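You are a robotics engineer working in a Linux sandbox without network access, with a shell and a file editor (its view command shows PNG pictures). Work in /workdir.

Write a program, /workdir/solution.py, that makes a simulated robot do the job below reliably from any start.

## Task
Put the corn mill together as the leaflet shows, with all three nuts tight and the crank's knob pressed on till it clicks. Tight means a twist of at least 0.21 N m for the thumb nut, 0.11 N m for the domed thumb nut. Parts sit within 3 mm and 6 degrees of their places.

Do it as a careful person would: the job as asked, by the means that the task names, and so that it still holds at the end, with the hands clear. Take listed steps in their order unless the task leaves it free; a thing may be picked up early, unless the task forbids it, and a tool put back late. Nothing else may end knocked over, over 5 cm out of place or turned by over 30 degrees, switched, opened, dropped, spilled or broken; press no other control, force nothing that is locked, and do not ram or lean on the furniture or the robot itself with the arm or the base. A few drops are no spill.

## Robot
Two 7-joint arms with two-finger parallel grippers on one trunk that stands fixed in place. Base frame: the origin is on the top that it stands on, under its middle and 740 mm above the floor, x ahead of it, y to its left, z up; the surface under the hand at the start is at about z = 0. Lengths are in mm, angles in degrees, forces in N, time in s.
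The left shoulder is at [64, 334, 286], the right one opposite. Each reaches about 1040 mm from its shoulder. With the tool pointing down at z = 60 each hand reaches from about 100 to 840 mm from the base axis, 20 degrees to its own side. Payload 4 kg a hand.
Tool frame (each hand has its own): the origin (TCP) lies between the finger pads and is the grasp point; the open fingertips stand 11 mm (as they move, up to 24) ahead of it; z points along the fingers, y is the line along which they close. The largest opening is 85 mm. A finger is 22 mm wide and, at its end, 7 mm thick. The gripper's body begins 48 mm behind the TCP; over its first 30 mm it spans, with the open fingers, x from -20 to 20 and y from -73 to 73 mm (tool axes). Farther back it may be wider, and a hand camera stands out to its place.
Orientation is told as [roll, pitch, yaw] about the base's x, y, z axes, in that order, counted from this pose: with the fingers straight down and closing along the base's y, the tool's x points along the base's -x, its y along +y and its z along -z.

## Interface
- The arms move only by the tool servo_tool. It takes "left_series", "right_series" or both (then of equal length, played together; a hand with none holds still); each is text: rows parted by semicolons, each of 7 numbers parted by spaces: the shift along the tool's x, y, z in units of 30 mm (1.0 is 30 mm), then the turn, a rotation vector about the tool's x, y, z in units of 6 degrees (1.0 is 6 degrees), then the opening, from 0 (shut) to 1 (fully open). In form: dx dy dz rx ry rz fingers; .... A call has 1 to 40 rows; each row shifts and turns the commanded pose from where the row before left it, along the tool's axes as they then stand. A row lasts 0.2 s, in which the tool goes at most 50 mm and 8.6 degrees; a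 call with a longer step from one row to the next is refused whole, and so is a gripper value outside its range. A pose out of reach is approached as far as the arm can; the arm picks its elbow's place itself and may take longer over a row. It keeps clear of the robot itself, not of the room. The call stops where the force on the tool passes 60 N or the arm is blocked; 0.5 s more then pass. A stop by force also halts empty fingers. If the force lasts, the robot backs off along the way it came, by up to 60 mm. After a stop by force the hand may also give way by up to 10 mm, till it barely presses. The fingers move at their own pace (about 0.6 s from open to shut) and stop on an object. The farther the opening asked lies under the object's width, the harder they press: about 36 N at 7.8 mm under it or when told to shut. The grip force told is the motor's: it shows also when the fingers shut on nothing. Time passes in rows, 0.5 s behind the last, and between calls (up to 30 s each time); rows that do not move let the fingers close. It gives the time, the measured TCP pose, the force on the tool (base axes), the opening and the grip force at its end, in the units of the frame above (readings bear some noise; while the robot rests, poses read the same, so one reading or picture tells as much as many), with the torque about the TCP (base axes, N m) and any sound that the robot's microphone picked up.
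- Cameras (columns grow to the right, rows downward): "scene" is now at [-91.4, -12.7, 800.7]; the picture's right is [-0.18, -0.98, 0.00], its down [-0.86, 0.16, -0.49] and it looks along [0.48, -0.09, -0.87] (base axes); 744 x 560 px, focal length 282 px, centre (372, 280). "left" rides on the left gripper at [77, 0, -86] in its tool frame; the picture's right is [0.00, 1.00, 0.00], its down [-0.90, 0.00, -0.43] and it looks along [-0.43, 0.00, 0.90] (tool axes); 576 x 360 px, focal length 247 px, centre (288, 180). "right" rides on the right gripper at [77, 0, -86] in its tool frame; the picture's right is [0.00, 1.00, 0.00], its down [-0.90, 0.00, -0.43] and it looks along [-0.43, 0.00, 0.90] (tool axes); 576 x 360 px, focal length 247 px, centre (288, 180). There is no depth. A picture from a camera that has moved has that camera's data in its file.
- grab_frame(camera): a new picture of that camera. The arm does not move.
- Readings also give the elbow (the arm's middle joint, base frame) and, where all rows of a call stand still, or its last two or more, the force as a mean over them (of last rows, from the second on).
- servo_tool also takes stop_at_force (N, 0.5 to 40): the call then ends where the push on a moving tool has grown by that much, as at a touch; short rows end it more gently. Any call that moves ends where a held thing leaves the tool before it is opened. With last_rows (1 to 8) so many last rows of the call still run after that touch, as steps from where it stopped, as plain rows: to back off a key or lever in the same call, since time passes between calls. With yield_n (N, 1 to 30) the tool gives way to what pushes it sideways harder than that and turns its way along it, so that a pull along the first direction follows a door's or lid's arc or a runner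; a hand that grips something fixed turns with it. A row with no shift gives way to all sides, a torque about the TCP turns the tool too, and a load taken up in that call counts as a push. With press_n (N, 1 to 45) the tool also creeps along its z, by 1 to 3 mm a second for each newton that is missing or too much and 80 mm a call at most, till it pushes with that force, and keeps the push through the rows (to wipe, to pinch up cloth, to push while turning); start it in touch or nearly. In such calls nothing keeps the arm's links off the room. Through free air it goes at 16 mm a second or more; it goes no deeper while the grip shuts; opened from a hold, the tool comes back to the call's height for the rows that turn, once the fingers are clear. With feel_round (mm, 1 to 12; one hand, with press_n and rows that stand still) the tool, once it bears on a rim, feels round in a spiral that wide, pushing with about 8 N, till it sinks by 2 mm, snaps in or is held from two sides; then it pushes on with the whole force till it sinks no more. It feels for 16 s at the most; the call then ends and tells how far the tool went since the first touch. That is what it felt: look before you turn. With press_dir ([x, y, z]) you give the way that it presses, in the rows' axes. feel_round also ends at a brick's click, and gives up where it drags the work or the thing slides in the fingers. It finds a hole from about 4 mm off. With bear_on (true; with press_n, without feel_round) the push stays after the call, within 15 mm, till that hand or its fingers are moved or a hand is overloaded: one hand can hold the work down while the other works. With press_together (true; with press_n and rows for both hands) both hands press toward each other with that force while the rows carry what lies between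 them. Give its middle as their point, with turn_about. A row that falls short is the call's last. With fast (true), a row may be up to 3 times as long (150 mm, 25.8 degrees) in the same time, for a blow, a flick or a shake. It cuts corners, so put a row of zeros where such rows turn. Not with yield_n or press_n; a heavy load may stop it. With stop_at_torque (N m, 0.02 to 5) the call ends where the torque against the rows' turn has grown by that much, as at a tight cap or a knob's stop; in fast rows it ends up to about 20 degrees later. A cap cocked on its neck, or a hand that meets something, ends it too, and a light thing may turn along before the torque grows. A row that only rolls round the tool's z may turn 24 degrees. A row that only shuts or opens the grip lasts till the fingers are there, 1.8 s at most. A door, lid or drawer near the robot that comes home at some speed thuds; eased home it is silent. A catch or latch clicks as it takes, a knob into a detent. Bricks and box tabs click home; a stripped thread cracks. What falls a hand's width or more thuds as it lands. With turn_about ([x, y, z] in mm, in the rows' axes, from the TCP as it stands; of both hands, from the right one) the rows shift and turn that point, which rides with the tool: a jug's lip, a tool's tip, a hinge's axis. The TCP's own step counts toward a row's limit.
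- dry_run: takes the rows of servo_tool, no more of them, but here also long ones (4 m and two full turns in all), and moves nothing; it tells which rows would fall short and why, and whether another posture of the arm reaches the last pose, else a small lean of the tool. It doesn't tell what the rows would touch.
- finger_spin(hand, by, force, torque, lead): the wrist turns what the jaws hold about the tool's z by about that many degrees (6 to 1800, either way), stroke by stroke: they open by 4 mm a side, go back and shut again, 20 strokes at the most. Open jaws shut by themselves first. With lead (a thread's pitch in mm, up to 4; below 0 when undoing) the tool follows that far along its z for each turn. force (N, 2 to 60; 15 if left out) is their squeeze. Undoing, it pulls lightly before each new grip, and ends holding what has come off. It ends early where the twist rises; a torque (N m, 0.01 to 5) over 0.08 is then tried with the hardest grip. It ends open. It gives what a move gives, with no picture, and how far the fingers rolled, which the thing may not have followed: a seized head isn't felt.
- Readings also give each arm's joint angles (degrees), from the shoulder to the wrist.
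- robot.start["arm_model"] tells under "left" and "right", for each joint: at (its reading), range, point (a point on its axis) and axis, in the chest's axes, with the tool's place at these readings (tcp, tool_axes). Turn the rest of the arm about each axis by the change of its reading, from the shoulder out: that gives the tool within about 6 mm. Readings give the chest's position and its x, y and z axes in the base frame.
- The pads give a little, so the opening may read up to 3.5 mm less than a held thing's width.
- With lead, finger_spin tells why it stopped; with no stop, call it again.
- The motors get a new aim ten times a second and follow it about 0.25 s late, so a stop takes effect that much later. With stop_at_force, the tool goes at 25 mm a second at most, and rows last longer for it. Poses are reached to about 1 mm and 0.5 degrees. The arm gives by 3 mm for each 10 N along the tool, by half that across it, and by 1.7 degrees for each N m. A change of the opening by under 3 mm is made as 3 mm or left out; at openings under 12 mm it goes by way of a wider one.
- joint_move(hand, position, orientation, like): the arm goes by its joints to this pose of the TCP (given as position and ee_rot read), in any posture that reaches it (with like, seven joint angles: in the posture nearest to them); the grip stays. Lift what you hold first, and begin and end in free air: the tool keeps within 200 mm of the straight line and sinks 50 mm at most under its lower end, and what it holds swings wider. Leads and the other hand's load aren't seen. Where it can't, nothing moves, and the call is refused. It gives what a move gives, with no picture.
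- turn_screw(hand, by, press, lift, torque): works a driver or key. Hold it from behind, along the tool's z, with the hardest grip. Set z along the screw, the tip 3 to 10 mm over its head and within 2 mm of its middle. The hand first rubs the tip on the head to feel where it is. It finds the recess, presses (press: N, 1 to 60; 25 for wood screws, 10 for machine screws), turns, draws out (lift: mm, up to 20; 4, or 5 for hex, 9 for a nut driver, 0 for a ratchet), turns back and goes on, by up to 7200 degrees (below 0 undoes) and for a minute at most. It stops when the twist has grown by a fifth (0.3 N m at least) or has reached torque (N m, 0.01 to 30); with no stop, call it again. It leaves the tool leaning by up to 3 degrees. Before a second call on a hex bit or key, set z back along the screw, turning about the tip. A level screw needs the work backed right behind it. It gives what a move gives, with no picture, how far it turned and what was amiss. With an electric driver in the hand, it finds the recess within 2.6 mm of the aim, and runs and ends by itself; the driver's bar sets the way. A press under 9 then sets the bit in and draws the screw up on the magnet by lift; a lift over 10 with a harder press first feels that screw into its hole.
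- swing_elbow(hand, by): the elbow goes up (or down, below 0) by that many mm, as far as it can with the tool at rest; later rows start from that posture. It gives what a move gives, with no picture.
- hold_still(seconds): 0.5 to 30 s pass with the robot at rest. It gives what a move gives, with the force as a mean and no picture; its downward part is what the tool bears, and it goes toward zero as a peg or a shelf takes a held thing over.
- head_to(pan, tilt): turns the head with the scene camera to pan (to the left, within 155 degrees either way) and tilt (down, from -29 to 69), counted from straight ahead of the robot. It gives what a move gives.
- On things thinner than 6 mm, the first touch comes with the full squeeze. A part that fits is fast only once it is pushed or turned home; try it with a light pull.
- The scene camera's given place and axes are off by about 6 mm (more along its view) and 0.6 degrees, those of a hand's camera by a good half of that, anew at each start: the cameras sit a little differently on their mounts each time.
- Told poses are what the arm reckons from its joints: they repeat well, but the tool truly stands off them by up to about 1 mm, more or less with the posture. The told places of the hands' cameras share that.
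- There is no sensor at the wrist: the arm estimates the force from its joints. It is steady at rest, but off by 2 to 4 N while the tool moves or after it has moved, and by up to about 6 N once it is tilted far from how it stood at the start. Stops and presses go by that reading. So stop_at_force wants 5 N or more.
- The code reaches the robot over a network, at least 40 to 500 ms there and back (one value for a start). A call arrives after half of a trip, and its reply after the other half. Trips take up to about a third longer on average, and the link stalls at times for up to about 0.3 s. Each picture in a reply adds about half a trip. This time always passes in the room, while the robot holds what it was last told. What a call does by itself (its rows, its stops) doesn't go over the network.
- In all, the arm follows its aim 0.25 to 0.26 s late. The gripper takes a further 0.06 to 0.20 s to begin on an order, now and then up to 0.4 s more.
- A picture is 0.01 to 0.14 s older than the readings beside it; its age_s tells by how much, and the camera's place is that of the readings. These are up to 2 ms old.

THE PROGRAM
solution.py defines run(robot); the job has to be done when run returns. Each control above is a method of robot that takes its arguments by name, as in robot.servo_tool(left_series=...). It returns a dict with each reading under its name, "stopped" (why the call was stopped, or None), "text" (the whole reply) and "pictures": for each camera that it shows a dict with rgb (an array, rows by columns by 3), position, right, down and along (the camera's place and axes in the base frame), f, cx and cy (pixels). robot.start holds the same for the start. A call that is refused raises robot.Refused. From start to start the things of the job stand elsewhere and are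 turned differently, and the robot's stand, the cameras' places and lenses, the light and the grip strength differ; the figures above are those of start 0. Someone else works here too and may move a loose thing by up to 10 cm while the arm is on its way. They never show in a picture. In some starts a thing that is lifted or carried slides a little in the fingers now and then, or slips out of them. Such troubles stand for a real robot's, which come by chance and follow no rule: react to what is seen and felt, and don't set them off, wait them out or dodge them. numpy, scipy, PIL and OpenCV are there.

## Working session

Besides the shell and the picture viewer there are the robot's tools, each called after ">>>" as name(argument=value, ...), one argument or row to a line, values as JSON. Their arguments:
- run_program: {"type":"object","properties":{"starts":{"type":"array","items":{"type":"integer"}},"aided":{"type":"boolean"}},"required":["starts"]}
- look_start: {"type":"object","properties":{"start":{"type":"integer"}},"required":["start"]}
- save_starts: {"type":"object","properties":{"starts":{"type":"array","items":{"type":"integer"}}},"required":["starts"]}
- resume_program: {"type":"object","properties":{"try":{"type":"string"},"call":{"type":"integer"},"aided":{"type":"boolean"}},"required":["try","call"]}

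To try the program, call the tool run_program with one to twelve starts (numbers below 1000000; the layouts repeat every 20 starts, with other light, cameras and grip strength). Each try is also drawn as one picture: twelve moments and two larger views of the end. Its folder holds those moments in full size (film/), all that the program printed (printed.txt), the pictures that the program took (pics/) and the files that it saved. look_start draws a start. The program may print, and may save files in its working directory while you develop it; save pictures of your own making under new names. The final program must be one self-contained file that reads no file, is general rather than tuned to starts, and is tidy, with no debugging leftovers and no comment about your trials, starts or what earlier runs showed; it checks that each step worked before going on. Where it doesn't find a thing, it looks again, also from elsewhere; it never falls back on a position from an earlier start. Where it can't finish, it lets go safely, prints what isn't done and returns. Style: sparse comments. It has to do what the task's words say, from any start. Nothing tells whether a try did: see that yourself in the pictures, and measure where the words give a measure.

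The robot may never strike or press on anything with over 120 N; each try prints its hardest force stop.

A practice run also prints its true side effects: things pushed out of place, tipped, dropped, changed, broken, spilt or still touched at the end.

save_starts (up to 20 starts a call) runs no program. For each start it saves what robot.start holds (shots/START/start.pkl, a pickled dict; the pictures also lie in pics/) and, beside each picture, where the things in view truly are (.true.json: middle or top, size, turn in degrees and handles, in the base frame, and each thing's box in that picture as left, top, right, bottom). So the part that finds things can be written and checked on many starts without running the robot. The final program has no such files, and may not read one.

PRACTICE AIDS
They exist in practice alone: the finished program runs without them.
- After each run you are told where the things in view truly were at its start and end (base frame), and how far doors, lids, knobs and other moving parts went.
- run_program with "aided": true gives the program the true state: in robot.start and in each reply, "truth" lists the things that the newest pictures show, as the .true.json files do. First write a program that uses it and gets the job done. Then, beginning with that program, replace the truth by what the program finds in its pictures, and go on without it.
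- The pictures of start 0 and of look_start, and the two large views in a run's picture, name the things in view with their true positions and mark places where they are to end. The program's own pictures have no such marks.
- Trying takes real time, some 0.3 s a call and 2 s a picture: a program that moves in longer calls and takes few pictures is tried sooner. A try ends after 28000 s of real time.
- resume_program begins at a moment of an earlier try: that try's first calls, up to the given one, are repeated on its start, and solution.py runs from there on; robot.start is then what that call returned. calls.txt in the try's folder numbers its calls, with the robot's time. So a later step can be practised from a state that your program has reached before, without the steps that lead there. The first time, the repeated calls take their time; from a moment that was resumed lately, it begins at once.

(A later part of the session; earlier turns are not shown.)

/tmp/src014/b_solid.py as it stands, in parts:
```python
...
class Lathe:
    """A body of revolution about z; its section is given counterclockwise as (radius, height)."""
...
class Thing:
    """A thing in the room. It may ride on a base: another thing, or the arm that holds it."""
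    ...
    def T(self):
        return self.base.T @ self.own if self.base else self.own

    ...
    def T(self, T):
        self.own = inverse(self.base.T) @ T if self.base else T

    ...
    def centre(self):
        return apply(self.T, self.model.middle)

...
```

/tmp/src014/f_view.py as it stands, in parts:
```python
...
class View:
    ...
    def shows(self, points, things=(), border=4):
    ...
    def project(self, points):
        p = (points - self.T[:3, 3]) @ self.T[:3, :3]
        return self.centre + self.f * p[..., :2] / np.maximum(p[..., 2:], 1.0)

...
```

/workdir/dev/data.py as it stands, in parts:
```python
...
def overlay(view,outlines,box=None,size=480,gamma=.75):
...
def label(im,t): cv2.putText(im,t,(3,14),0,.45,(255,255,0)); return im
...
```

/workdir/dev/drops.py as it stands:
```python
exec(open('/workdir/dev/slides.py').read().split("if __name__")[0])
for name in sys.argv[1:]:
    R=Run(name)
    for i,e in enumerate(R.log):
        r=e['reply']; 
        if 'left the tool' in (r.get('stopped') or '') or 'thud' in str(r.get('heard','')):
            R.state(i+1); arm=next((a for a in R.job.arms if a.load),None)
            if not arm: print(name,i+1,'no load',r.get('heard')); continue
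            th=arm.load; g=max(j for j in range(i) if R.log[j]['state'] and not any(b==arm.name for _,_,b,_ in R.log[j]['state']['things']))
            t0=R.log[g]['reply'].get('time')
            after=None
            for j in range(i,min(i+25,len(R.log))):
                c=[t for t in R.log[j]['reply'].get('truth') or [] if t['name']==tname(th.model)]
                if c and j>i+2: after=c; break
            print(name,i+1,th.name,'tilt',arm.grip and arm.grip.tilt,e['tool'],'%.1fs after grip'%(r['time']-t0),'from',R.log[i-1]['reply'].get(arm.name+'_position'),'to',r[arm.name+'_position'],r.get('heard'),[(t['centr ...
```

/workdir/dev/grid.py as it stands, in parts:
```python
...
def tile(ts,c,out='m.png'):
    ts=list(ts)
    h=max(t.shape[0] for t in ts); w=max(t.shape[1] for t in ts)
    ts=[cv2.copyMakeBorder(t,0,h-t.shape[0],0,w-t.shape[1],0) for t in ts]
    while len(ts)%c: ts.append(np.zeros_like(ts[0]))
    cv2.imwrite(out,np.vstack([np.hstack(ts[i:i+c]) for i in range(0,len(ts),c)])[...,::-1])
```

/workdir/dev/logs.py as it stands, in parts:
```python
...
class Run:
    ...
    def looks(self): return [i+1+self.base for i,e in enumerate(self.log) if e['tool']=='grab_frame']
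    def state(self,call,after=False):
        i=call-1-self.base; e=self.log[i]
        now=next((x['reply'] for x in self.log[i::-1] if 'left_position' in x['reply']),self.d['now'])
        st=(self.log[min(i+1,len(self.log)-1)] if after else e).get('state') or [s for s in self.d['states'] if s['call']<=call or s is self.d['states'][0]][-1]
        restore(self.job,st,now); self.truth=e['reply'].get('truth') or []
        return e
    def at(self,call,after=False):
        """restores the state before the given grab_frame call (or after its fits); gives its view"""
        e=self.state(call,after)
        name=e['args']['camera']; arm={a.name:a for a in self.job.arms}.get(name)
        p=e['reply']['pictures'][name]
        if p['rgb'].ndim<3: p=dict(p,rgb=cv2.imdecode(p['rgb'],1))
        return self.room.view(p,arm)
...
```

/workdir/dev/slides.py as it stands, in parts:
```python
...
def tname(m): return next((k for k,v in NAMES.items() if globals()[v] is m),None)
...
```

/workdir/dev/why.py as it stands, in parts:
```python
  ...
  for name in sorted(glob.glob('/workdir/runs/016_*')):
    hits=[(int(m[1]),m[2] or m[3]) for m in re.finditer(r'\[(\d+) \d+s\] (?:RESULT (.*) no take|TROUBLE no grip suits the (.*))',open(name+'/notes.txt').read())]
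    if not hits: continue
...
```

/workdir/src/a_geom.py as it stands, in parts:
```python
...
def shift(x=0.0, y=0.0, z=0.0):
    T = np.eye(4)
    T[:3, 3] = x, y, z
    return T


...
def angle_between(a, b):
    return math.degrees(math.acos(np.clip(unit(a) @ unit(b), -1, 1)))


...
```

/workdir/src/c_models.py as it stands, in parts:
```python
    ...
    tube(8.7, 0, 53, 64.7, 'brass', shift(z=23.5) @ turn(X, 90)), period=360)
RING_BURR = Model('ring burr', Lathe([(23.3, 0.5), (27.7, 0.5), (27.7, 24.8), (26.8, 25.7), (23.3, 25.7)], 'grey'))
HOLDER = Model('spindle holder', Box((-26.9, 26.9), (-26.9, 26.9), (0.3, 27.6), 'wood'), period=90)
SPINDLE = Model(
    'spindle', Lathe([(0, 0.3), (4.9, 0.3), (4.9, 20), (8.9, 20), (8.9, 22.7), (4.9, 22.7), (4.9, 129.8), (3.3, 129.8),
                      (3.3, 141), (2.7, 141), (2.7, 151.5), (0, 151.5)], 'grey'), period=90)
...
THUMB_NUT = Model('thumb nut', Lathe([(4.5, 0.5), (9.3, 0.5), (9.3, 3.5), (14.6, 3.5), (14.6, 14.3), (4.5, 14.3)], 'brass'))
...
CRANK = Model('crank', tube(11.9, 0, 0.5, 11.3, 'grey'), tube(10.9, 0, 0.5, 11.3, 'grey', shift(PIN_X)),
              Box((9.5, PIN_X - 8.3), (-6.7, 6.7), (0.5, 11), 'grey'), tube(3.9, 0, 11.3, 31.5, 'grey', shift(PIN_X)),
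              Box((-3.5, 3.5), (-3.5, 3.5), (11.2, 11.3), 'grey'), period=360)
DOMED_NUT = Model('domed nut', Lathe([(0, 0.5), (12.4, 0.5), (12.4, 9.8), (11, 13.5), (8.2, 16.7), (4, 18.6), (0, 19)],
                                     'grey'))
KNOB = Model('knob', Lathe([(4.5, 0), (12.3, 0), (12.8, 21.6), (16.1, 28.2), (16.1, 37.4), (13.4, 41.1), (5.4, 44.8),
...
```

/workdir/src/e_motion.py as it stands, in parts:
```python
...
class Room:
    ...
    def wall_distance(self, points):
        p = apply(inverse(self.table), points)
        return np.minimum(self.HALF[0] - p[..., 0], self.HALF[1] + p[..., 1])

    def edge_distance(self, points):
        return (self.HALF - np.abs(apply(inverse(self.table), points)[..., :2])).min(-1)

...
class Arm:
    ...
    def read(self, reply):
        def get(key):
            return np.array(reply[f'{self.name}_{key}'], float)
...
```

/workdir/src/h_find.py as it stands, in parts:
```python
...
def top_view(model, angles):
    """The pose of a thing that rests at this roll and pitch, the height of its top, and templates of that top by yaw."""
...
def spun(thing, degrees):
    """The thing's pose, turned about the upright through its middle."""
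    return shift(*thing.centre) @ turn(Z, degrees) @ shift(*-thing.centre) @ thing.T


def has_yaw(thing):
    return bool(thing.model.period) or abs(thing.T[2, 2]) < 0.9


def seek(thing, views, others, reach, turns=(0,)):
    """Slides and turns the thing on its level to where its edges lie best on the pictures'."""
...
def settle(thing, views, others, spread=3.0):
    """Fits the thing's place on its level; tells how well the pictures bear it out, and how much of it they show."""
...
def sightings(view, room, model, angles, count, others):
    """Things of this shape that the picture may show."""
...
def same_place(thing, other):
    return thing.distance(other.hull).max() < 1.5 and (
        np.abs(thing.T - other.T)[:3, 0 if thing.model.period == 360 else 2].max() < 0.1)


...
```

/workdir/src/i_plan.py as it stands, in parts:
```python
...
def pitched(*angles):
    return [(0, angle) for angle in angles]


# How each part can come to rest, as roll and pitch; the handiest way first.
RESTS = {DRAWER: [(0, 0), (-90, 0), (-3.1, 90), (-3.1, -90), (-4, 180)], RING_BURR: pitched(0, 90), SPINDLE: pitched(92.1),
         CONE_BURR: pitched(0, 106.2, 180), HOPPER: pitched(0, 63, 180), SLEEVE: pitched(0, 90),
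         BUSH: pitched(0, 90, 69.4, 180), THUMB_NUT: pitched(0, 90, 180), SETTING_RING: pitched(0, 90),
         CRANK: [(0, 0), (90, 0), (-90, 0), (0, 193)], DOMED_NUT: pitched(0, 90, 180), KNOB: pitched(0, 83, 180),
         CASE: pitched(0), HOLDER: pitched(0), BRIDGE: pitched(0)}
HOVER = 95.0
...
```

```bash
cd /workdir && export OMP_NUM_THREADS=1 OPENBLAS_NUM_THREADS=1 && cat > /tmp/t1.py <<'E'
exec(open('/workdir/dev/slides.py').read().split("if __name__")[0])
import re
for name in sorted(glob.glob('/workdir/runs/01[3-6]_*')):
    txt=open(name+'/notes.txt').read()
    hits=[(int(m[1]),m[2]) for m in re.finditer(r'\[(\d+) \d+s\] TROUBLE the (.*) is not where it was',txt)]
    if not hits: continue
    R=Run(os.path.basename(name))
    for c,n in hits:
        try: R.state(c)
        except Exception as e: continue
        tn=tname(next(t.model for t in R.room.inventory if t.name==n))
        def tr(rng):
            for j in rng:
                if 0<=j<len(R.log):
                    cc=[t for t in R.log[j]['reply'].get('truth') or [] if t['name']==tn]
                    if cc: yield j,cc
        arm=next(a for a in R.job.arms if a.name==R.log[c-1-R.base]['args']['camera'])
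        th=min((t for t in R.room.things if t.name==n),key=lambda t:np.linalg.norm(t.centre-arm.T[:3,3]),default=None)
        if th is None: continue
        a=next(tr(range(c-1-R.base,c+30-R.base)),None)
        if a:
            t=min(a[1],key=lambda t:np.linalg.norm(np.array(t['centre'])-th.centre))
            print(name[-12:],c,n,th.centre.round(),'%.1f'%th.T[2,2],'->',t['centre'],t['tilt'],'moved %.0f wall %.0f edge %.0f'%(np.linalg.norm((t['centre']-th.centre)[:2]),R.room.wall_distance(np.array(t['centre'])),R.room.edge_distance(np.array(t['centre']))))
E
python /tmp/t1.py; python dev/drops.py $(ls runs | grep -E '^01[345]') | cut -c1-230
```

```text
s/014_start0 266 bridge [ 426. -459.    6.] 1.0 -> [374.0, -524.0, 6.0] 0 moved 83 wall 160 edge 160
s/014_start3 718 knob [304.  56.  15.] 0.1 -> [398.0, -77.0, 221.0] 4 moved 163 wall 337 edge 337
s/014_start6 83 ring burr [295. 280.  13.] 1.0 -> [224.0, 315.0, 13.0] 0 moved 79 wall 508 edge 292
s/014_start6 513 knob [-71. -56.  15.] 0.1 -> [408.0, -10.0, 220.0] 4 moved 481 wall 322 edge 322
/015_start14 291 thumb nut [ 412. -328.    7.] 1.0 -> [442.0, -283.0, 8.0] 0 moved 54 wall 305 edge 305
s/015_start2 309 thumb nut [ 183. -326.    7.] 1.0 -> [144.0, -288.0, 8.0] 0 moved 54 wall 201 edge 201
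s/015_start5 304 bush [ 507. -250.   12.] 0.4 -> [507.0, -244.0, 12.0] 180 moved 6 wall 221 edge 221
s/015_start5 311 bush [ 506. -240.   12.] 0.4 -> [507.0, -244.0, 12.0] 180 moved 5 wall 221 edge 221
s/015_start8 40 hopper [204. 112.  28.] 1.0 -> [137.0, 149.0, 29.0] 0 moved 77 wall 601 edge 199
s/015_start9 75 ring burr [626. 344.  13.] 1.0 -> [688.0, 336.0, 13.0] 0 moved 62 wall 59 edge 59
s/016_start1 44 crank [ 469. -568.   16.] 1.0 -> [501.0, -658.0, 16.0] 0 moved 95 wall 35 edge 35
s/016_start1 187 drawer [ 45. 110.  46.] 0.0 -> [46.0, 109.0, 44.0] 90 moved 1 wall 635 edge 165
s/016_start1 268 drawer [ 44. 111.  46.] 0.0 -> [46.0, 108.0, 44.0] 90 moved 3 wall 635 edge 165
s/016_start1 288 drawer [ 43. 109.  46.] 0.0 -> [45.0, 107.0, 44.0] 90 moved 3 wall 636 edge 164
/016_start17 146 domed nut [ 266. -375.    9.] -1.0 -> [267.0, -372.0, 13.0] 90 moved 4 wall 369 edge 313
/016_start19 56 crank [203. -79.  16.] 1.0 -> [254.0, -84.0, 16.0] 0 moved 51 wall 414 edge 369
s/016_start3 257 bush [255. -53.  12.] 1.0 -> [315.0, -112.0, 12.0] 0 moved 84 wall 419 edge 381
s/016_start4 308 ring burr [467. 439.  13.] 1.0 -> [406.0, 431.0, 13.0] 0 moved 62 wall 277 edge 183
s/016_start6 199 drawer [224. 587.  46.] 0.0 -> [223.0, 587.0, 44.0] 90 moved 1 wall 510 edge 87
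014_start0 476 domed nut tilt 0 servo_tool 3.9s after grip from [211.0, -592.8, 57.4] to [211.0, -592.4, 122.1] None [([167.0, -513.0, 10.0], 0)]
014_start6 414 domed nut tilt 0 joint_move 23.2s after grip from [209.6, 329.2, 432.0] to [360.0, 221.7, 369.3] thud [([405.0, 286.0, 10.0], 0)]
014_start7 392 setting ring tilt 0 joint_move 7.4s after grip from [394.5, -506.4, 120.9] to [409.8, -157.1, 229.7] thud [([388.0, -215.0, 8.0], 180)]
015_start0 286 thumb nut tilt 45 joint_move 5.4s after grip from [168.7, -337.8, 122.3] to [203.0, -344.8, 138.4] thud [([160.0, -368.0, 8.0], 180), ([258.0, -463.0, 8.0], 0)]
015_start18 341 thumb nut tilt 0 servo_tool 1.3s after grip from [460.3, -383.3, 26.5] to [460.1, -382.9, 56.8] None [([396.0, -137.0, 170.0], 0), ([460.0, -386.0, 8.0], 0)]
015_start2 68 drawer tilt 20 servo_tool 12.7s after grip from None to [211.7, 131.8, 110.6] None [([255.0, 107.0, 25.0], 4)]
015_start2 166 cone burr tilt 30 servo_tool 3.0s after grip from [578.2, 456.7, 75.7] to [579.1, 456.8, 140.3] None [([581.0, 458.0, 16.0], 0)]
015_start2 455 no load None
015_start2 471 no load None
015_start5 243 bush tilt 15 joint_move 11.1s after grip from [410.2, -341.8, 396.3] to [415.0, -221.1, 351.5] thud [([480.0, -245.0, 12.0], 180)]
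015_start5 256 no load None
015_start7 148 spindle tilt 55 servo_tool 3.1s after grip from [7.3, 159.4, 156.2] to [7.4, 160.2, 221.6] None [([8.0, 159.0, 84.0], 0)]
015_start9 90 ring burr tilt 30 servo_tool 3.5s after grip from [682.2, 339.9, 63.6] to [682.4, 340.2, 127.9] None [([693.0, 317.0, 13.0], 0)]
015_start9 222 sleeve tilt 0 joint_move 92.2s after grip from [404.3, -15.8, 309.5] to [321.4, -158.1, 221.9] thud [([458.0, 362.0, 38.0], 0), ([226.0, -120.0, 10.0], 90)]
015_start9 278 sleeve tilt 0 joint_move 6.0s after grip from [458.6, 362.4, 167.6] to [468.9, 266.1, 227.8] thud [([471.0, 278.0, 38.0], 0), ([398.0, -12.0, 112.0], 0)]
```

```bash
cd /workdir && export OMP_NUM_THREADS=1 OPENBLAS_NUM_THREADS=1 && grep -v ">>" runs/016_start17/notes.txt | cut -c1-210 | awk -F'[[ ]' '$2>=125 && $2<=245' | grep -E "found|COMPARE|TROUBLE|set aside|gripped|DROP" | head -40; echo; grep -v ">>" runs/016_start16/notes.txt | cut -c1-210 | awk -F'[[ ]' '$2>=80 && $2<=185' | grep -E "found|COMPARE|TROUBLE|set aside|gripped|DROP"; echo;  grep -v ">>" runs/016_start12/notes.txt | cut -c1-210 | awk -F'[[ ]' '$2>=45 && $2<=110' | grep -E "found|COMPARE|TROUBLE|set aside|gripped|DROP"
```

```text
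[125 350s] gripped 24.3 24.7 28.0 [ 2.5 -0.8  0.2]
[129 364s] DROP domed nut 97.59 58.52 [ 276.15 -381.78   72.11]
[132 368s] TROUBLE dropped on purpose
[137 379s] found domed nut 0.48 [ 265.56 -373.19    9.55] 1.0 [(0.29, 'domed nut', 6, 1.0), (0.06, 'domed nut', 364, 0.0)]
[141 392s] found domed nut 0.47 [ 267.07 -375.4     9.05] -1.0 [(0.4, 'domed nut', 4, 0.0), (0.4, 'domed nut', 6, 1.0)]
[141 392s] COMPARE domed nut found belief [ 266.84 -375.38    9.05] [-0.  0. -1.] truth [267.0, -372.0, 13.0] 90 179.0 [-4.0, 29.0]
[141 392s] set aside domed nut [ 276.94 -381.9    12.4 ] [-1.  0.  0.]
[146 412s] TROUBLE the domed nut is not where it was
[150 426s] found domed nut 0.6 [ 270.45 -372.26    9.55] 1.0 []
[154 435s] found domed nut 0.51 [ 266.92 -375.78    9.05] -1.0 [(0.45, 'domed nut', 5, 0.0), (0.44, 'domed nut', 6, 1.0)]
[154 435s] COMPARE domed nut found belief [ 266.69 -375.75    9.05] [-0.  0. -1.] truth [267.0, -372.0, 13.0] 90 179.0 [-4.0, 29.0]
[154 435s] set aside domed nut [ 276.94 -381.9    12.4 ] [-1.  0.  0.]
[162 463s] gripped 23.1 24.7 27.3 [ 2.1 -0.2  1. ]
[163 464s] TROUBLE the domed nut slipped out of the fingers
[168 474s] found domed nut 0.54 [ 267.56 -351.37    9.05] -1.0 [(0.53, 'domed nut', 4, 1.0), (0.49, 'domed nut', 5, 0.0)]
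[172 483s] found domed nut 0.61 [ 266.24 -352.35    9.05] -1.0 [(0.49, 'domed nut', 5, 0.0), (0.46, 'domed nut', 5, 0.0)]
[172 483s] COMPARE domed nut found belief [ 266.01 -352.33    9.05] [-0.  0. -1.] truth [266.0, -352.0, 10.0] 180 -45.0 [0.0, 19.0]
[172 483s] set aside domed nut [ 276.94 -381.9    12.4 ] [-1.  0.  0.]
[181 517s] gripped 24.9 24.7 27.3 [ 1.2 -1.   1. ]
[183 520s] REFUSED joint_move it found no way there; nothing moved {'position': array([ 277., -392.,  121.]), 'like': array([-52.,  34.,  -0., 124., -29.,  63., -15.])} [array([  0., -22.,   0., 100.,  -0., 102
[196 548s] found domed nut 0.56 [ 282.06 -373.48    9.55] 1.0 []
[200 557s] found domed nut 0.48 [ 279.11 -376.72    9.05] -1.0 [(0.44, 'domed nut', 5, 0.0), (0.43, 'domed nut', 6, 1.0)]
[200 557s] COMPARE domed nut found belief [ 278.88 -376.69    9.05] [-0.  0. -1.] truth [279.0, -373.0, 13.0] 90 -180.0 [-3.0, 28.0]
[200 557s] set aside domed nut [ 276.94 -381.9    12.4 ] [-1.  0.  0.]
[209 590s] gripped 26.1 24.7 28.1 [1.  0.2 1. ]
[211 592s] REFUSED joint_move it found no way there; nothing moved {'position': array([ 277., -392.,  121.]), 'like': array([-53.,  35.,  -0., 124., -29.,  63., -14.])} [array([  0., -22.,   0., 100.,  -0., 102
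[224 620s] found domed nut 0.54 [ 281.37 -368.42    9.55] 1.0 [(0.53, 'domed nut', 10, -1.0), (0.52, 'domed nut', 8, 0.0)]
[228 629s] found domed nut 0.55 [ 273.37 -375.18    9.05] -1.0 [(0.45, 'domed nut', 5, 0.0), (0.43, 'domed nut', 5, 0.0)]
[228 629s] COMPARE domed nut found belief [ 273.14 -375.15    9.05] [-0.  0. -1.] truth [273.0, -376.0, 10.0] 180 -71.0 [0.0, 19.0]
[228 629s] set aside domed nut [ 276.94 -381.9    12.4 ] [-1.  0.  0.]
[237 662s] gripped 24.9 24.7 27.7 [-1.  -0.5  2.1]
[239 664s] REFUSED joint_move it found no way there; nothing moved {'position': array([ 277., -392.,  121.]), 'like': array([-53.,  35.,  -0., 124., -29.,  63., -14.])} [array([  0., -22.,   0., 100.,  -0., 102

[85 261s] gripped 30.0 29.4 25.3 [ 0.3 -0.4 -0.8]
[87 264s] REFUSED joint_move it found no way there; nothing moved {'position': array([ 442., -254.,   86.]), 'like': array([  36.,   67.,   -0.,   74.,   32.,  100., -148.])} [array([-33.,  50.,   1.,  73., -25
[90 276s] DROP thumb nut 110.63 68.59 [ 434.92 -281.81   87.05]
[93 280s] TROUBLE dropped on purpose
[96 283s] found thumb nut 0.53 [ 440.91 -249.      7.4 ] 1.0 [(0.46, 'thumb nut', 4, -1.0), (0.38, 'thumb nut', 10, 0.0)]
[101 297s] found thumb nut 0.46 [ 440.7  -251.22    7.4 ] 1.0 [(0.46, 'thumb nut', 3, -1.0), (0.44, 'thumb nut', 1, -1.0)]
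[101 297s] COMPARE thumb nut found belief [ 440.9 -251.2    7.4] [0. 0. 1.] truth [441.0, -251.0, 8.0] 180 -126.0 [0.0, 15.0]
[105 308s] COMPARE thumb nut found belief [ 440.9 -251.2    7.4] [0. 0. 1.] truth [441.0, -251.0, 8.0] 180 -126.0 [0.0, 15.0]
[115 329s] gripped 31.6 31.8 25.8 [-0.4  0.4  2.3]
[118 334s] DROP knob 92.59 61.71 [ 182.77 -102.8    78.96]
[121 338s] TROUBLE dropped on purpose
[126 349s] found knob 0.58 [ 219.55 -196.38   15.27] 0.12 [(0.34, 'knob', 2, 0.1), (0.34, 'knob', 4, 0.1)]
[131 361s] found knob 0.59 [ 220.99 -195.5    15.27] 0.12 [(0.59, 'knob', 0, 0.1), (0.28, 'knob', 19, 0.1)]
[131 361s] COMPARE knob found belief [ 220.52 -196.79   16.26] [-0.99  0.    0.12] truth [221.0, -196.0, 15.0] 83 177.0 [-7.0, 37.0]
[131 361s] set aside knob [ 193.28 -122.56    0.  ] [0. 0. 1.]
[140 384s] gripped 31.2 31.8 25.9 [ 2.2 -0.9 -0.8]
[156 417s] COMPARE knob found belief [ 193.61 -122.85   22.4 ] [0. 0. 1.] truth [193.0, -122.0, 23.0] 0 -58.0 [0.0, 45.0]
[165 432s] gripped 8.0 7.8 25.8 [-0.2  0.3 -0.1]
[170 457s] DROP drawer 114.21 66.63 [ 584.58 -352.43  123.71]
[173 461s] TROUBLE dropped on purpose
[176 474s] found drawer 0.4 [ 583.16 -316.19   24.8 ] -1.0 [(0.34, 'drawer', 19, -1.0), (0.32, 'drawer', 5, -1.0)]
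[180 486s] found drawer 0.4 [ 580.18 -320.64   24.8 ] -1.0 [(0.31, 'drawer', 17, 1.0), (0.38, 'drawer', 5, -1.0)]
[180 486s] COMPARE drawer found belief [ 579.07 -315.24   25.39] [-0.    0.07 -1.  ] truth [581.0, -320.0, 22.0] 0 33.0 [0.0, 44.0]
[180 486s] TROUBLE no grip suits the drawer
[180 486s] TROUBLE no grip suits the drawer
[180 486s] TROUBLE no grip suits the drawer
[180 486s] TROUBLE no grip suits the drawer
[180 486s] TROUBLE no grip suits the drawer
[180 486s] TROUBLE no grip suits the drawer
[180 486s] TROUBLE no grip suits the drawer
[180 486s] TROUBLE no grip suits the drawer
[180 486s] TROUBLE no grip suits the drawer
[180 486s] TROUBLE no grip suits the drawer
[180 486s] TROUBLE no grip suits the drawer

[47 129s] DROP crank 125.54 121.27 [ 223.55 -494.39  207.84]
[50 133s] TROUBLE dropped on purpose
[53 137s] found crank 0.6 [ 132.39 -507.48   11.78] 0.0 [(0.55, 'crank', 1, 0.0), (0.55, 'crank', 20, 0.0)]
[57 155s] found crank 0.62 [ 146.67 -520.68   11.78] 0.0 [(0.62, 'crank', 20, 0.0), (0.55, 'crank', 21, 0.0)]
[57 155s] COMPARE crank found belief [ 144.24 -513.68   11.78] [0. 1. 0.] truth [133.0, -507.0, 11.0] 91 47.0 [-1.0, 24.0]
[57 155s] set aside crank [ 187.97 -502.17    0.  ] [0. 0. 1.]
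[66 176s] gripped 0.0 7.8 30.3 [ 2.5 -2.  -1.2]
[67 178s] TROUBLE the fingers missed the crank
[71 187s] found crank 0.65 [ 131.24 -504.79   11.78] 0.0 [(0.58, 'crank', 1, 0.0), (0.57, 'crank', 20, 0.0)]
[75 196s] found crank 0.55 [ 132.36 -506.43   11.78] 0.0 [(0.54, 'crank', 20, 0.0), (0.54, 'crank', 20, 0.0)]
[75 196s] COMPARE crank found belief [ 139.65 -508.95   11.78] [ 0. -1.  0.] truth [133.0, -507.0, 11.0] 91 47.0 [-1.0, 24.0]
[75 196s] set aside crank [ 249.23 -536.54   11.78] [ 0. -1.  0.]
[83 212s] gripped 12.0 11.8 38.5 [ 0.4 -1.3  1.6]
[86 217s] TROUBLE the crank slipped out of the fingers
[90 222s] found crank 0.53 [  38.87 -261.14   11.78] 0.0 [(0.47, 'crank', 8, 0.0), (0.45, 'crank', 24, 0.0)]
[97 257s] REFUSED joint_move it found no way there; nothing moved {'position': array([  96., -560.,  230.]), 'like': array([-81., -10.,  -0., 131.,   0.,  52.,  -0.])} [array([  0., -22.,   0., 100.,   0., 102.
[105 280s] found crank 0.46 [  10.28 -696.44   11.78] 0.0 [(0.43, 'crank', 1, 0.0), (0.42, 'crank', 21, 0.0)]
[108 302s] found crank 0.52 [   9.01 -698.21   11.78] 0.0 [(0.52, 'crank', 0, 0.0), (0.48, 'crank', 20, 0.0)]
[110 313s] found crank 0.57 [   9.02 -698.29   11.78] 0.0 [(0.52, 'crank', 20, 0.0), (0.48, 'crank', 0, 0.0)]
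[110 313s] COMPARE crank found belief [   1.16 -695.56   11.78] [ 0. -1.  0.] truth [9.0, -699.0, 11.0] 91 -128.0 [-1.0, 24.0]
[110 313s] TROUBLE no grip suits the crank
```

```bash
cd /workdir && export OMP_NUM_THREADS=1 OPENBLAS_NUM_THREADS=1 && cat > /tmp/t1.py <<'E'
exec(open('/workdir/dev/slides.py').read().split("if __name__")[0])
ims=[]
for name,call,model,p in (('016_start17',141,DOMED_NUT,(267,-372,12)),('016_start17',172,DOMED_NUT,(266,-352,10)),('016_start17',125,DOMED_NUT,None),('016_start16',101,THUMB_NUT,(441,-251,8)),('016_start16',85,THUMB_NUT,None),('016_start12',57,CRANK,(133,-507,11))):
    R=Run(name); 
    for c in [c for c in R.looks() if c<=call][-2:]:
        v=R.at(c)
        if p is None:
            q=min((t for t in R.room.things if t.model is model),key=lambda t:np.linalg.norm(t.centre-v.eye)).centre
        else: q=np.array(p,float)
        r=v.f*(model.radius+6)/np.linalg.norm(q-v.eye); m=v.project(q[None])[0]
        ims.append(label(overlay(v,[],(m-r,m+r),400),'%s %d slant %.0f dist %.0f'%(name[-7:],c,angle_between(v.eye-q,Z),np.linalg.norm(v.eye-q))))
tile(ims,4)
E
python /tmp/t1.py
```

```text
(no output)
```

View /workdir/m.png

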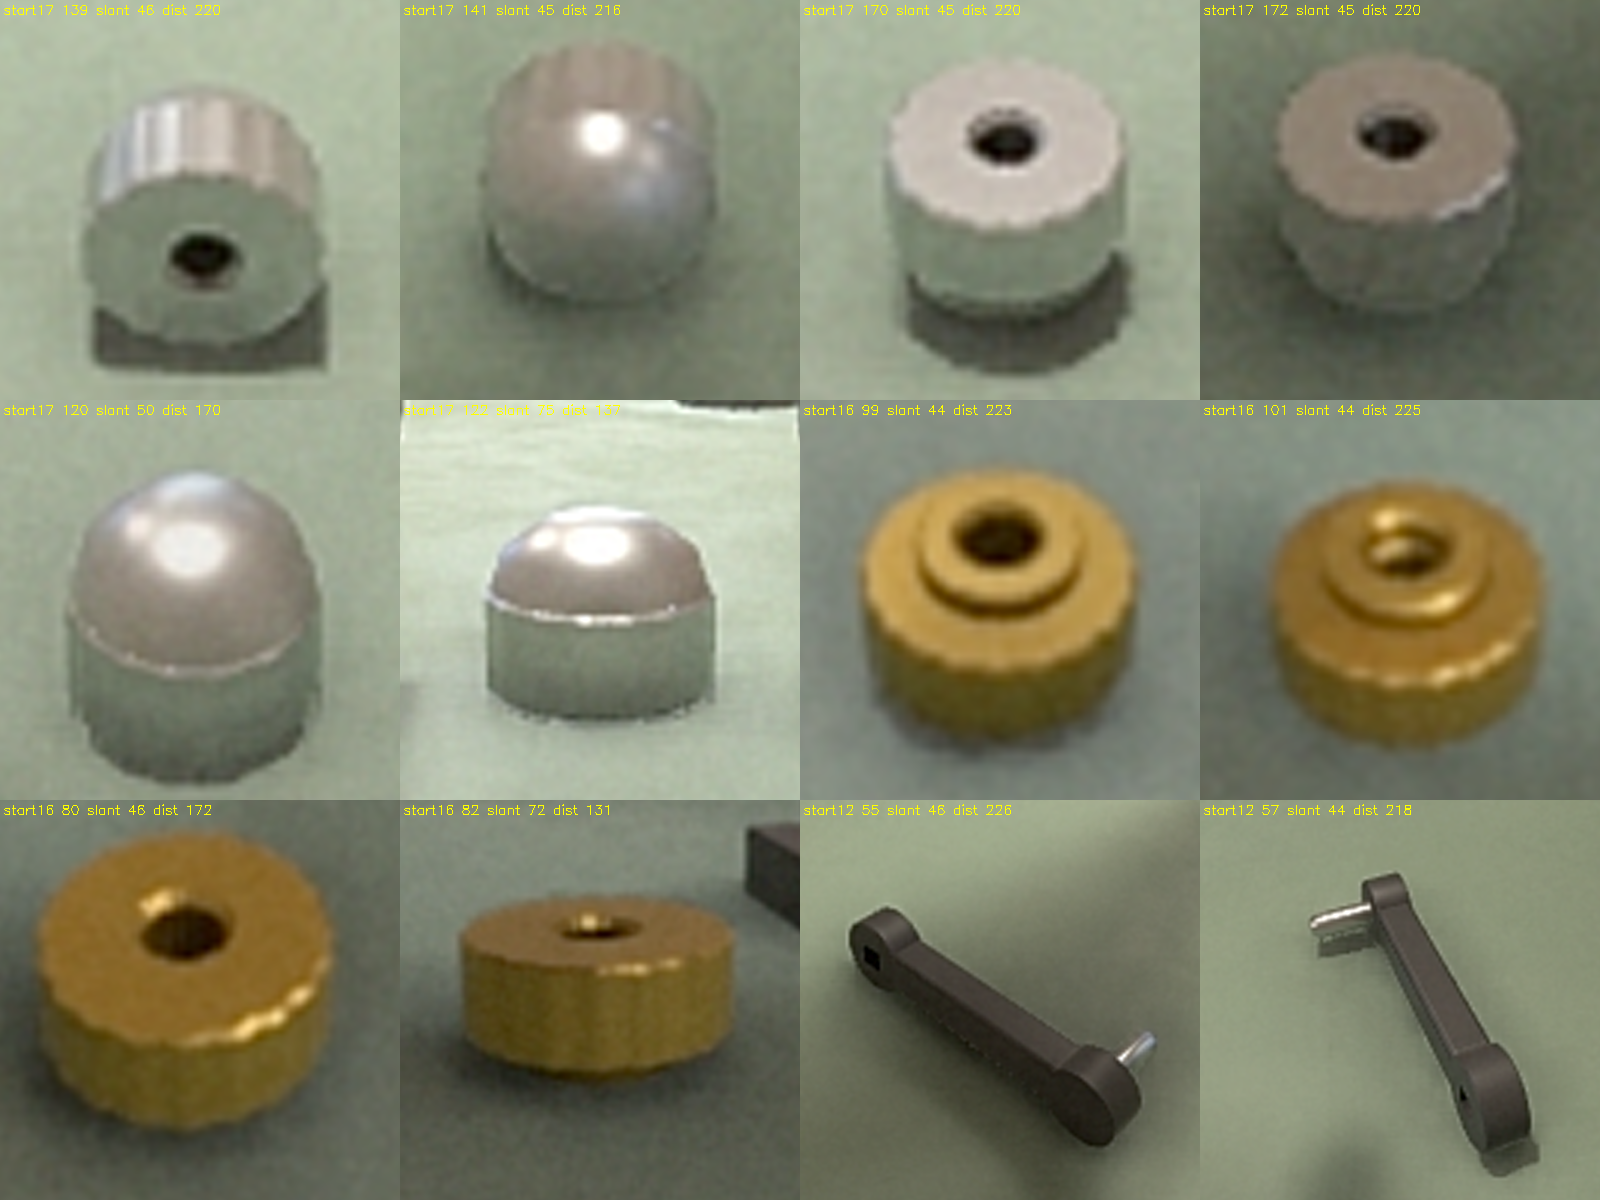

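```bash
cd /workdir && export OMP_NUM_THREADS=1 OPENBLAS_NUM_THREADS=1 && cat > dev/mk_close.py <<'E'
"""Groups of views of loose things with their truth."""
exec(open('/workdir/dev/slides.py').read().split("if __name__")[0])
out=[]
for name in sorted(glob.glob('/workdir/runs/01[56]_*')):
    R=Run(os.path.basename(name)); groups={}
    for c in R.looks():
        e=R.log[c-1-R.base]
        if e['args']['camera']=='scene' or not e.get('state') or e['state']['table'] is None: continue
        v=R.at(c)
        if v.arm.load: continue
        for t in R.truth:
            p=np.array(t['centre'],float)
            if t['name'] not in NAMES or t['name'] in('leaflet','corn mill case') or t['foot_top_z'][0]>3: continue
            d=np.linalg.norm(v.eye-p); sl=angle_between(v.eye-p,Z)
            k=next((k for k in groups if k[0]==t['name'] and np.linalg.norm(np.array(k[1])-p)<3 and abs(k[2]-t['tilt'])<6),(t['name'],tuple(p),t['tilt']))
            g=groups.setdefault(k,dict(t=t,close=[],far=[],run=os.path.basename(name)))
            if v.shows(p[None],(),25)[0]:
                if 205<d<240 and 27<sl<50 and v.arm.gap>60: g['close'].append(c)
                elif d<520: g['far'].append(c)
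    for k,g in groups.items():
        if len(g['close'])>1 or (g['t']['tilt']>10 and g['t']['name']!='crank knob'): out.append(g); print(g['run'],k,g['t']['yaw'],g['close'][:4],len(g['far']))
pickle.dump(out,open('/workdir/dev/close.pkl','wb'))
E
python dev/mk_close.py > /tmp/o.txt; wc -l /tmp/o.txt; sed -E 's/np.float64\(([-0-9.]+)\)/\1/g; s/\.0//g' /tmp/o.txt | awk '$0 !~ /, 0\) /' | cut -c1-110
```

```text
114 /tmp/o.txt
015_start0 ('thumb nut', (160, -368, 8), 180) -101 [] 3
015_start0 ('thumb nut', (154, -365, 8), 180) -93 [] 3
015_start0 ('thumb nut', (146, -363, 8), 180) -102 [] 3
015_start0 ('thumb nut', (129, -358, 8), 180) -110 [] 3
015_start0 ('thumb nut', (125, -352, 8), 180) -108 [] 3
015_start5 ('brass bush', (480, -245, 12), 180) -46 [] 3
015_start5 ('brass bush', (493, -244, 12), 180) -60 [] 3
015_start5 ('brass bush', (507, -244, 12), 180) -64 [] 8
015_start9 ('sleeve', (226, -120, 10), 90) -107 [] 5
016_start1 ('thumb nut', (606, 134, 15), 90) -7 [] 22
016_start1 ('meal drawer', (46, 109, 44), 90) -39 [178, 182, 192, 196] 16
016_start1 ('ring burr', (667, 303, 28), 90) -153 [445, 447] 5
016_start10 ('thumb nut', (421, -235, 8), 180) 33 [117, 120] 3
016_start10 ('thumb nut', (410, -269, 15), 90) -90 [146, 148] 3
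016_start10 ('thumb nut', (413, -270, 15), 90) -91 [164, 166] 3
016_start10 ('ring burr', (413, 408, 13), 180) 109 [] 15
016_start11 ('setting ring', (186, -48, 8), 180) -58 [106, 108, 110, 112] 16
016_start11 ('thumb nut', (310, -373, 8), 180) 147 [136, 138] 4
016_start11 ('thumb nut', (297, -207, 15), 90) 45 [165, 167] 4
016_start11 ('cone burr', (216, 143, 15), 106) -1 [333, 336] 3
016_start11 ('sleeve', (392, 308, 10), 90) -56 [407, 409] 3
016_start11 ('brass bush', (348, -495, 12), 70) -111 [555, 557] 3
016_start12 ('crank', (133, -507, 11), 91) 47 [55, 57, 73, 75] 6
016_start12 ('crank', (9, -699, 11), 91) -128 [108, 110] 14
016_start12 ('thumb nut', (127, -53, 8), 180) 13 [158, 160] 3
016_start12 ('thumb nut', (249, 29, 8), 180) 149 [206, 209] 3
016_start12 ('thumb nut', (249, 32, 15), 90) 90 [235, 237] 3
016_start12 ('spindle', (555, 338, 7), 92) -172 [436, 439] 3
016_start12 ('sleeve', (452, 142, 10), 90) 116 [773, 778, 782] 30
016_start12 ('sleeve', (414, 288, 10), 90) 147 [678, 681] 12
016_start16 ('thumb nut', (441, -251, 8), 180) -126 [99, 101, 103, 105] 9
016_start16 ('crank knob', (221, -196, 15), 83) 177 [128, 131] 4
016_start16 ('ring burr', (506, 691, 12), 166) -142 [] 2
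016_start17 ('crank', (380, 362, 11), 91) -55 [57, 60] 3
016_start17 ('setting ring', (721, -699, 17), 90) -25 [] 3
016_start17 ('domed thumb nut', (267, -372, 13), 90) 179 [139, 141, 152, 154] 7
016_start17 ('domed thumb nut', (266, -352, 10), 180) -45 [170, 172] 3
016_start17 ('domed thumb nut', (279, -373, 13), 90) -180 [198, 200, 310, 312] 6
016_start17 ('domed thumb nut', (273, -376, 10), 180) -71 [226, 228, 282, 284] 13
016_start17 ('domed thumb nut', (274, -373, 13), 90) 180 [254, 256] 3
016_start17 ('ring burr', (404, 257, 28), 90) -167 [412, 414] 3
016_start17 ('spindle', (597, 229, 7), 92) -107 [465, 467] 5
016_start17 ('sleeve', (526, 149, 10), 90) 56 [584, 587] 3
016_start17 ('sleeve', (250, 45, 10), 90) 90 [611, 614] 3
016_start19 ('crank', (215, -227, 7), 167) 98 [95, 97] 13
016_start19 ('crank knob', (-18, -178, 15), 83) -139 [119, 123] 3
016_start19 ('domed thumb nut', (195, -404, 13), 90) 40 [178, 180] 3
016_start3 ('setting ring', (448, -307, 17), 90) 103 [113, 116] 4
016_start3 ('setting ring', (170, -132, 16), 90) 90 [142, 145] 3
016_start3 ('domed thumb nut', (497, -419, 13), 90) 176 [192, 197] 3
016_start3 ('domed thumb nut', (497, -405, 13), 90) -91 [223, 225] 4
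016_start3 ('ring burr', (177, -143, 27), 90) 85 [] 15
016_start4 ('setting ring', (-416, -79, -723), 90) 103 [] 0
016_start4 ('hopper', (145, 541, 42), 63) 31 [240, 242] 14
016_start4 ('ring burr', (517, 476, 28), 90) -8 [338, 340] 3
016_start4 ('hopper', (162, 549, 42), 63) 32 [469, 471] 4
016_start4 ('sleeve', (512, 474, 10), 90) -49 [563, 566] 3
016_start4 ('bridge', (417, 418, 6), 180) -100 [694, 697] 4
016_start6 ('thumb nut', (552, -534, 15), 90) 83 [] 14
016_start6 ('meal drawer', (223, 587, 44), 90) 12 [194, 196, 204, 206] 5
016_start6 ('spindle', (200, 532, 7), 92) -124 [314, 317] 8
016_start6 ('spindle', (492, 275, 7), 92) 3 [375, 378] 5
016_start6 ('spindle', (495, 273, 7), 92) 5 [445, 449] 7
016_start6 ('cone burr', (390, 567, 16), 180) 95 [490, 493] 3
016_start6 ('cone burr', (410, 545, 14), 106) 15 [518, 520] 3
016_start6 ('bridge', (491, 610, 16), 90) -82 [] 30
```

```bash
cd /workdir && export OMP_NUM_THREADS=1 OPENBLAS_NUM_THREADS=1 && cat > /tmp/t1.py <<'E'
exec(open('/workdir/dev/slides.py').read().split("if __name__")[0])
G=pickle.load(open('/workdir/dev/close.pkl','rb')); ims=[]; runs={}
for g in G:
    t=g['t']
    if t['name']=='ring burr' or t['name']=='bridge' and t['tilt']==90:
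        R=runs.setdefault(g['run'],None) or Run(g['run']); runs[g['run']]=R
        q=np.array(t['centre'],float); vs=sorted(((np.linalg.norm(R.at(c).eye-q),c) for c in g['close']+g['far']))
        for d,c in vs[:2 if t['name']=='ring burr' and t['tilt']>10 else 1]:
            v=R.at(c); r=v.f*(42 if t['name']=='ring burr' else 115)/d; m=v.project(q[None])[0]
            ims.append(label(overlay(v,[],(m-r,m+r),380),'%s %d tilt %d slant %.0f dist %.0f'%(g['run'][-7:],c,t['tilt'],angle_between(v.eye-q,Z),d)))
print(len(ims)); tile(ims[:20],5)
E
python /tmp/t1.py
```

```text
16
```

View /workdir/m.png

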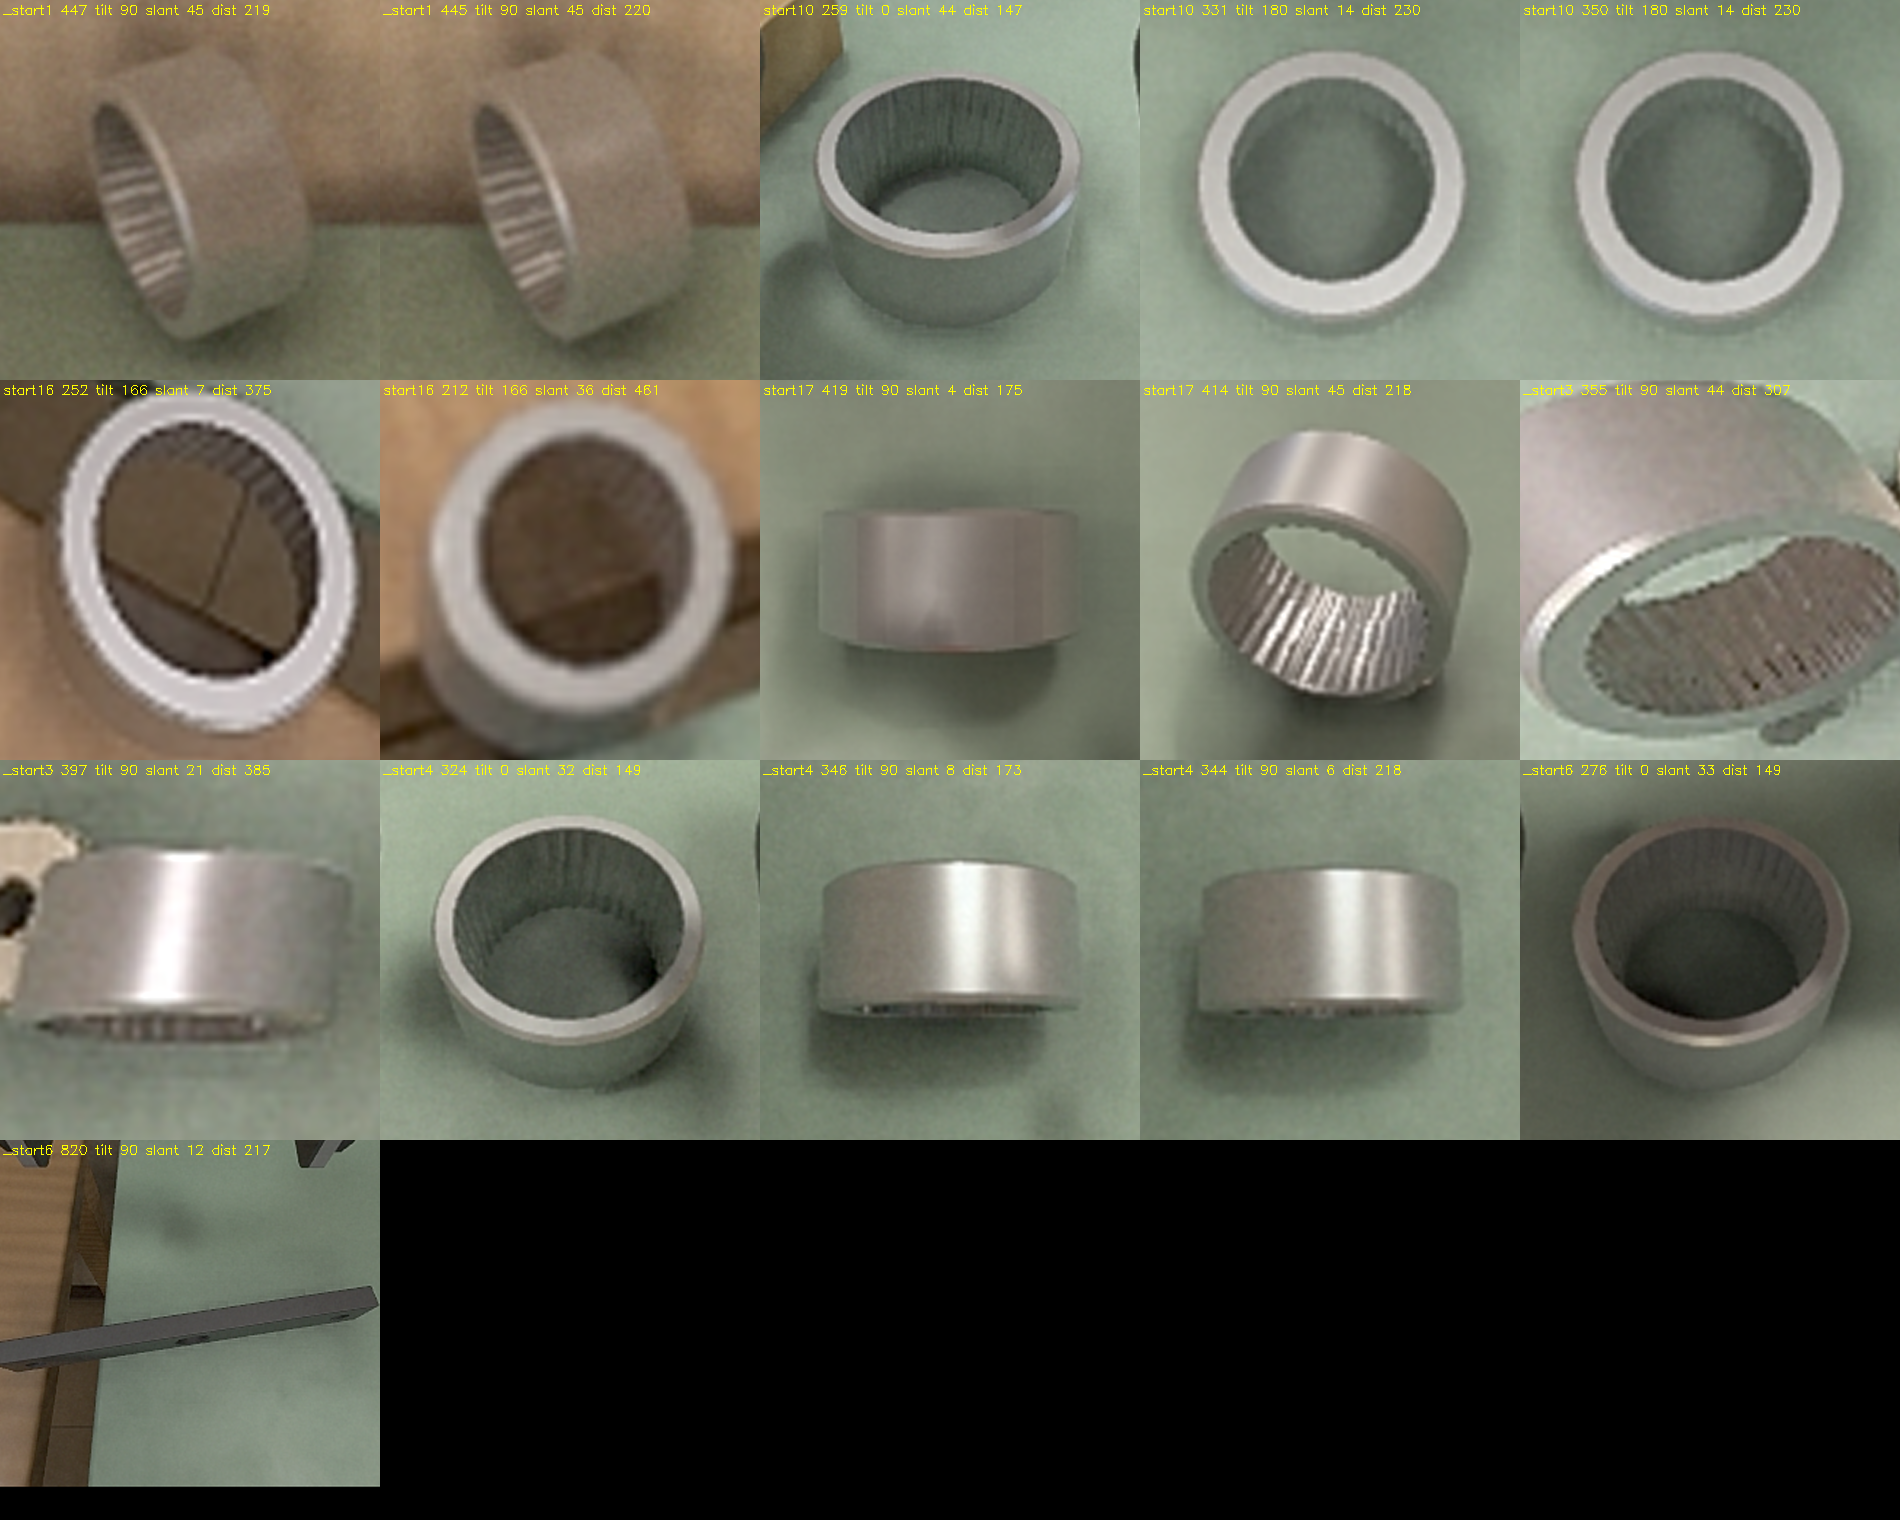

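```bash
cd /workdir && export OMP_NUM_THREADS=1 OPENBLAS_NUM_THREADS=1 && python - <<'E'
import re
p='src/c_models.py'; s=open(p).read()
s=s.replace("Lathe([(23.3, 0.5), (27.7, 0.5), (27.7, 24.8)","Lathe([(21.3, 0.4), (27.7, 0.4), (27.7, 24.8)")
s=s.replace("""Lathe([(0, 0.5), (12.4, 0.5), (12.4, 9.8), (11, 13.5), (8.2, 16.7), (4, 18.6), (0, 19)],
                                     'grey'))""","""Lathe([(0, 12), (3.4, 12), (3.4, 0.5), (12.4, 0.5), (12.4, 9.8), (11, 13.5), (8.2, 16.7),
                                      (4, 18.6), (0, 19)], 'grey'))""")
open(p,'w').write(s)
p='src/i_plan.py'; s=open(p).read()
s=s.replace("RING_BURR: pitched(0, 90), SPINDLE","RING_BURR: pitched(0, 90, 180), SPINDLE").replace("BRIDGE: pitched(0)}","BRIDGE: [(0, 0), (90, 0)]}")
open(p,'w').write(s)
E
cat > dev/mk_cands.py <<'E'
"""All hypotheses for each group of close-ups, with their features."""
exec(open('/workdir/dev/slides.py').read().split("if __name__")[0])
def note(*a): pass
G=pickle.load(open('/workdir/dev/close.pkl','rb')); R=None; out=[]
part=int(sys.argv[1])
for gi,g in enumerate(G):
    t=g['t']
    if len(g['close'])<2 or g['run'].startswith('015') or sum(map(ord,g['run']))%2!=part: continue
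    if R is None or R.dir.split('/')[-1]!=g['run']: R=Run(g['run'])
    model=globals()[NAMES[t['name']]]; q=np.array(t['centre'],float)
    views=[R.at(c) for c in g['close'][:2]]; room=R.room
    known=[o for o in room.things if np.linalg.norm(o.centre-q)>25 and o.base not in room.arms]
    C=[]; t0=time.time()
    for rest in RESTS[model]:
        cands=[x for v in views for x in sightings(v,room,model,rest,3,known) if np.linalg.norm((x.centre-q)[:2])<30]
        n=len(cands)
        if model.radius<35:
            base=Thing(model,shift(*q[:2]+[2,-2])@top_view(model,rest)[0])
            for yaw in range(0,360,45) if has_yaw(base) else (0,):
                x=Thing(model,spun(base,yaw)); seek(x,views,known,7,(-15,0,15) if has_yaw(base) else (0,)); cands.append(x)
        D=[]
        for i,x in enumerate(cands):
            settle(x,views,known)
            if any(same_place(x,o) and np.abs(x.T-o.T)[:3,2].max()<.1 for o in D): continue
            D.append(x); C.append(dict(rest=rest,T=x.T,dense=i>=n))
    out.append(dict(g=g,C=C,known=[room.inventory.index(o) for o in known]))
    print(g['run'],t['name'],t['tilt'],len(C),'%.0fs'%(time.time()-t0),flush=True)
pickle.dump(out,open('/workdir/dev/cands%d.pkl'%part,'wb'))
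E
(python dev/mk_cands.py 0 > /tmp/o0.txt 2>&1 & python dev/mk_cands.py 1 > /tmp/o1.txt 2>&1; wait); wc -l /tmp/o?.txt; tail -4 /tmp/o0.txt /tmp/o1.txt
```

```text
  53 /tmp/o0.txt
  44 /tmp/o1.txt
  97 totaltail: option used in invalid context -- 4
```

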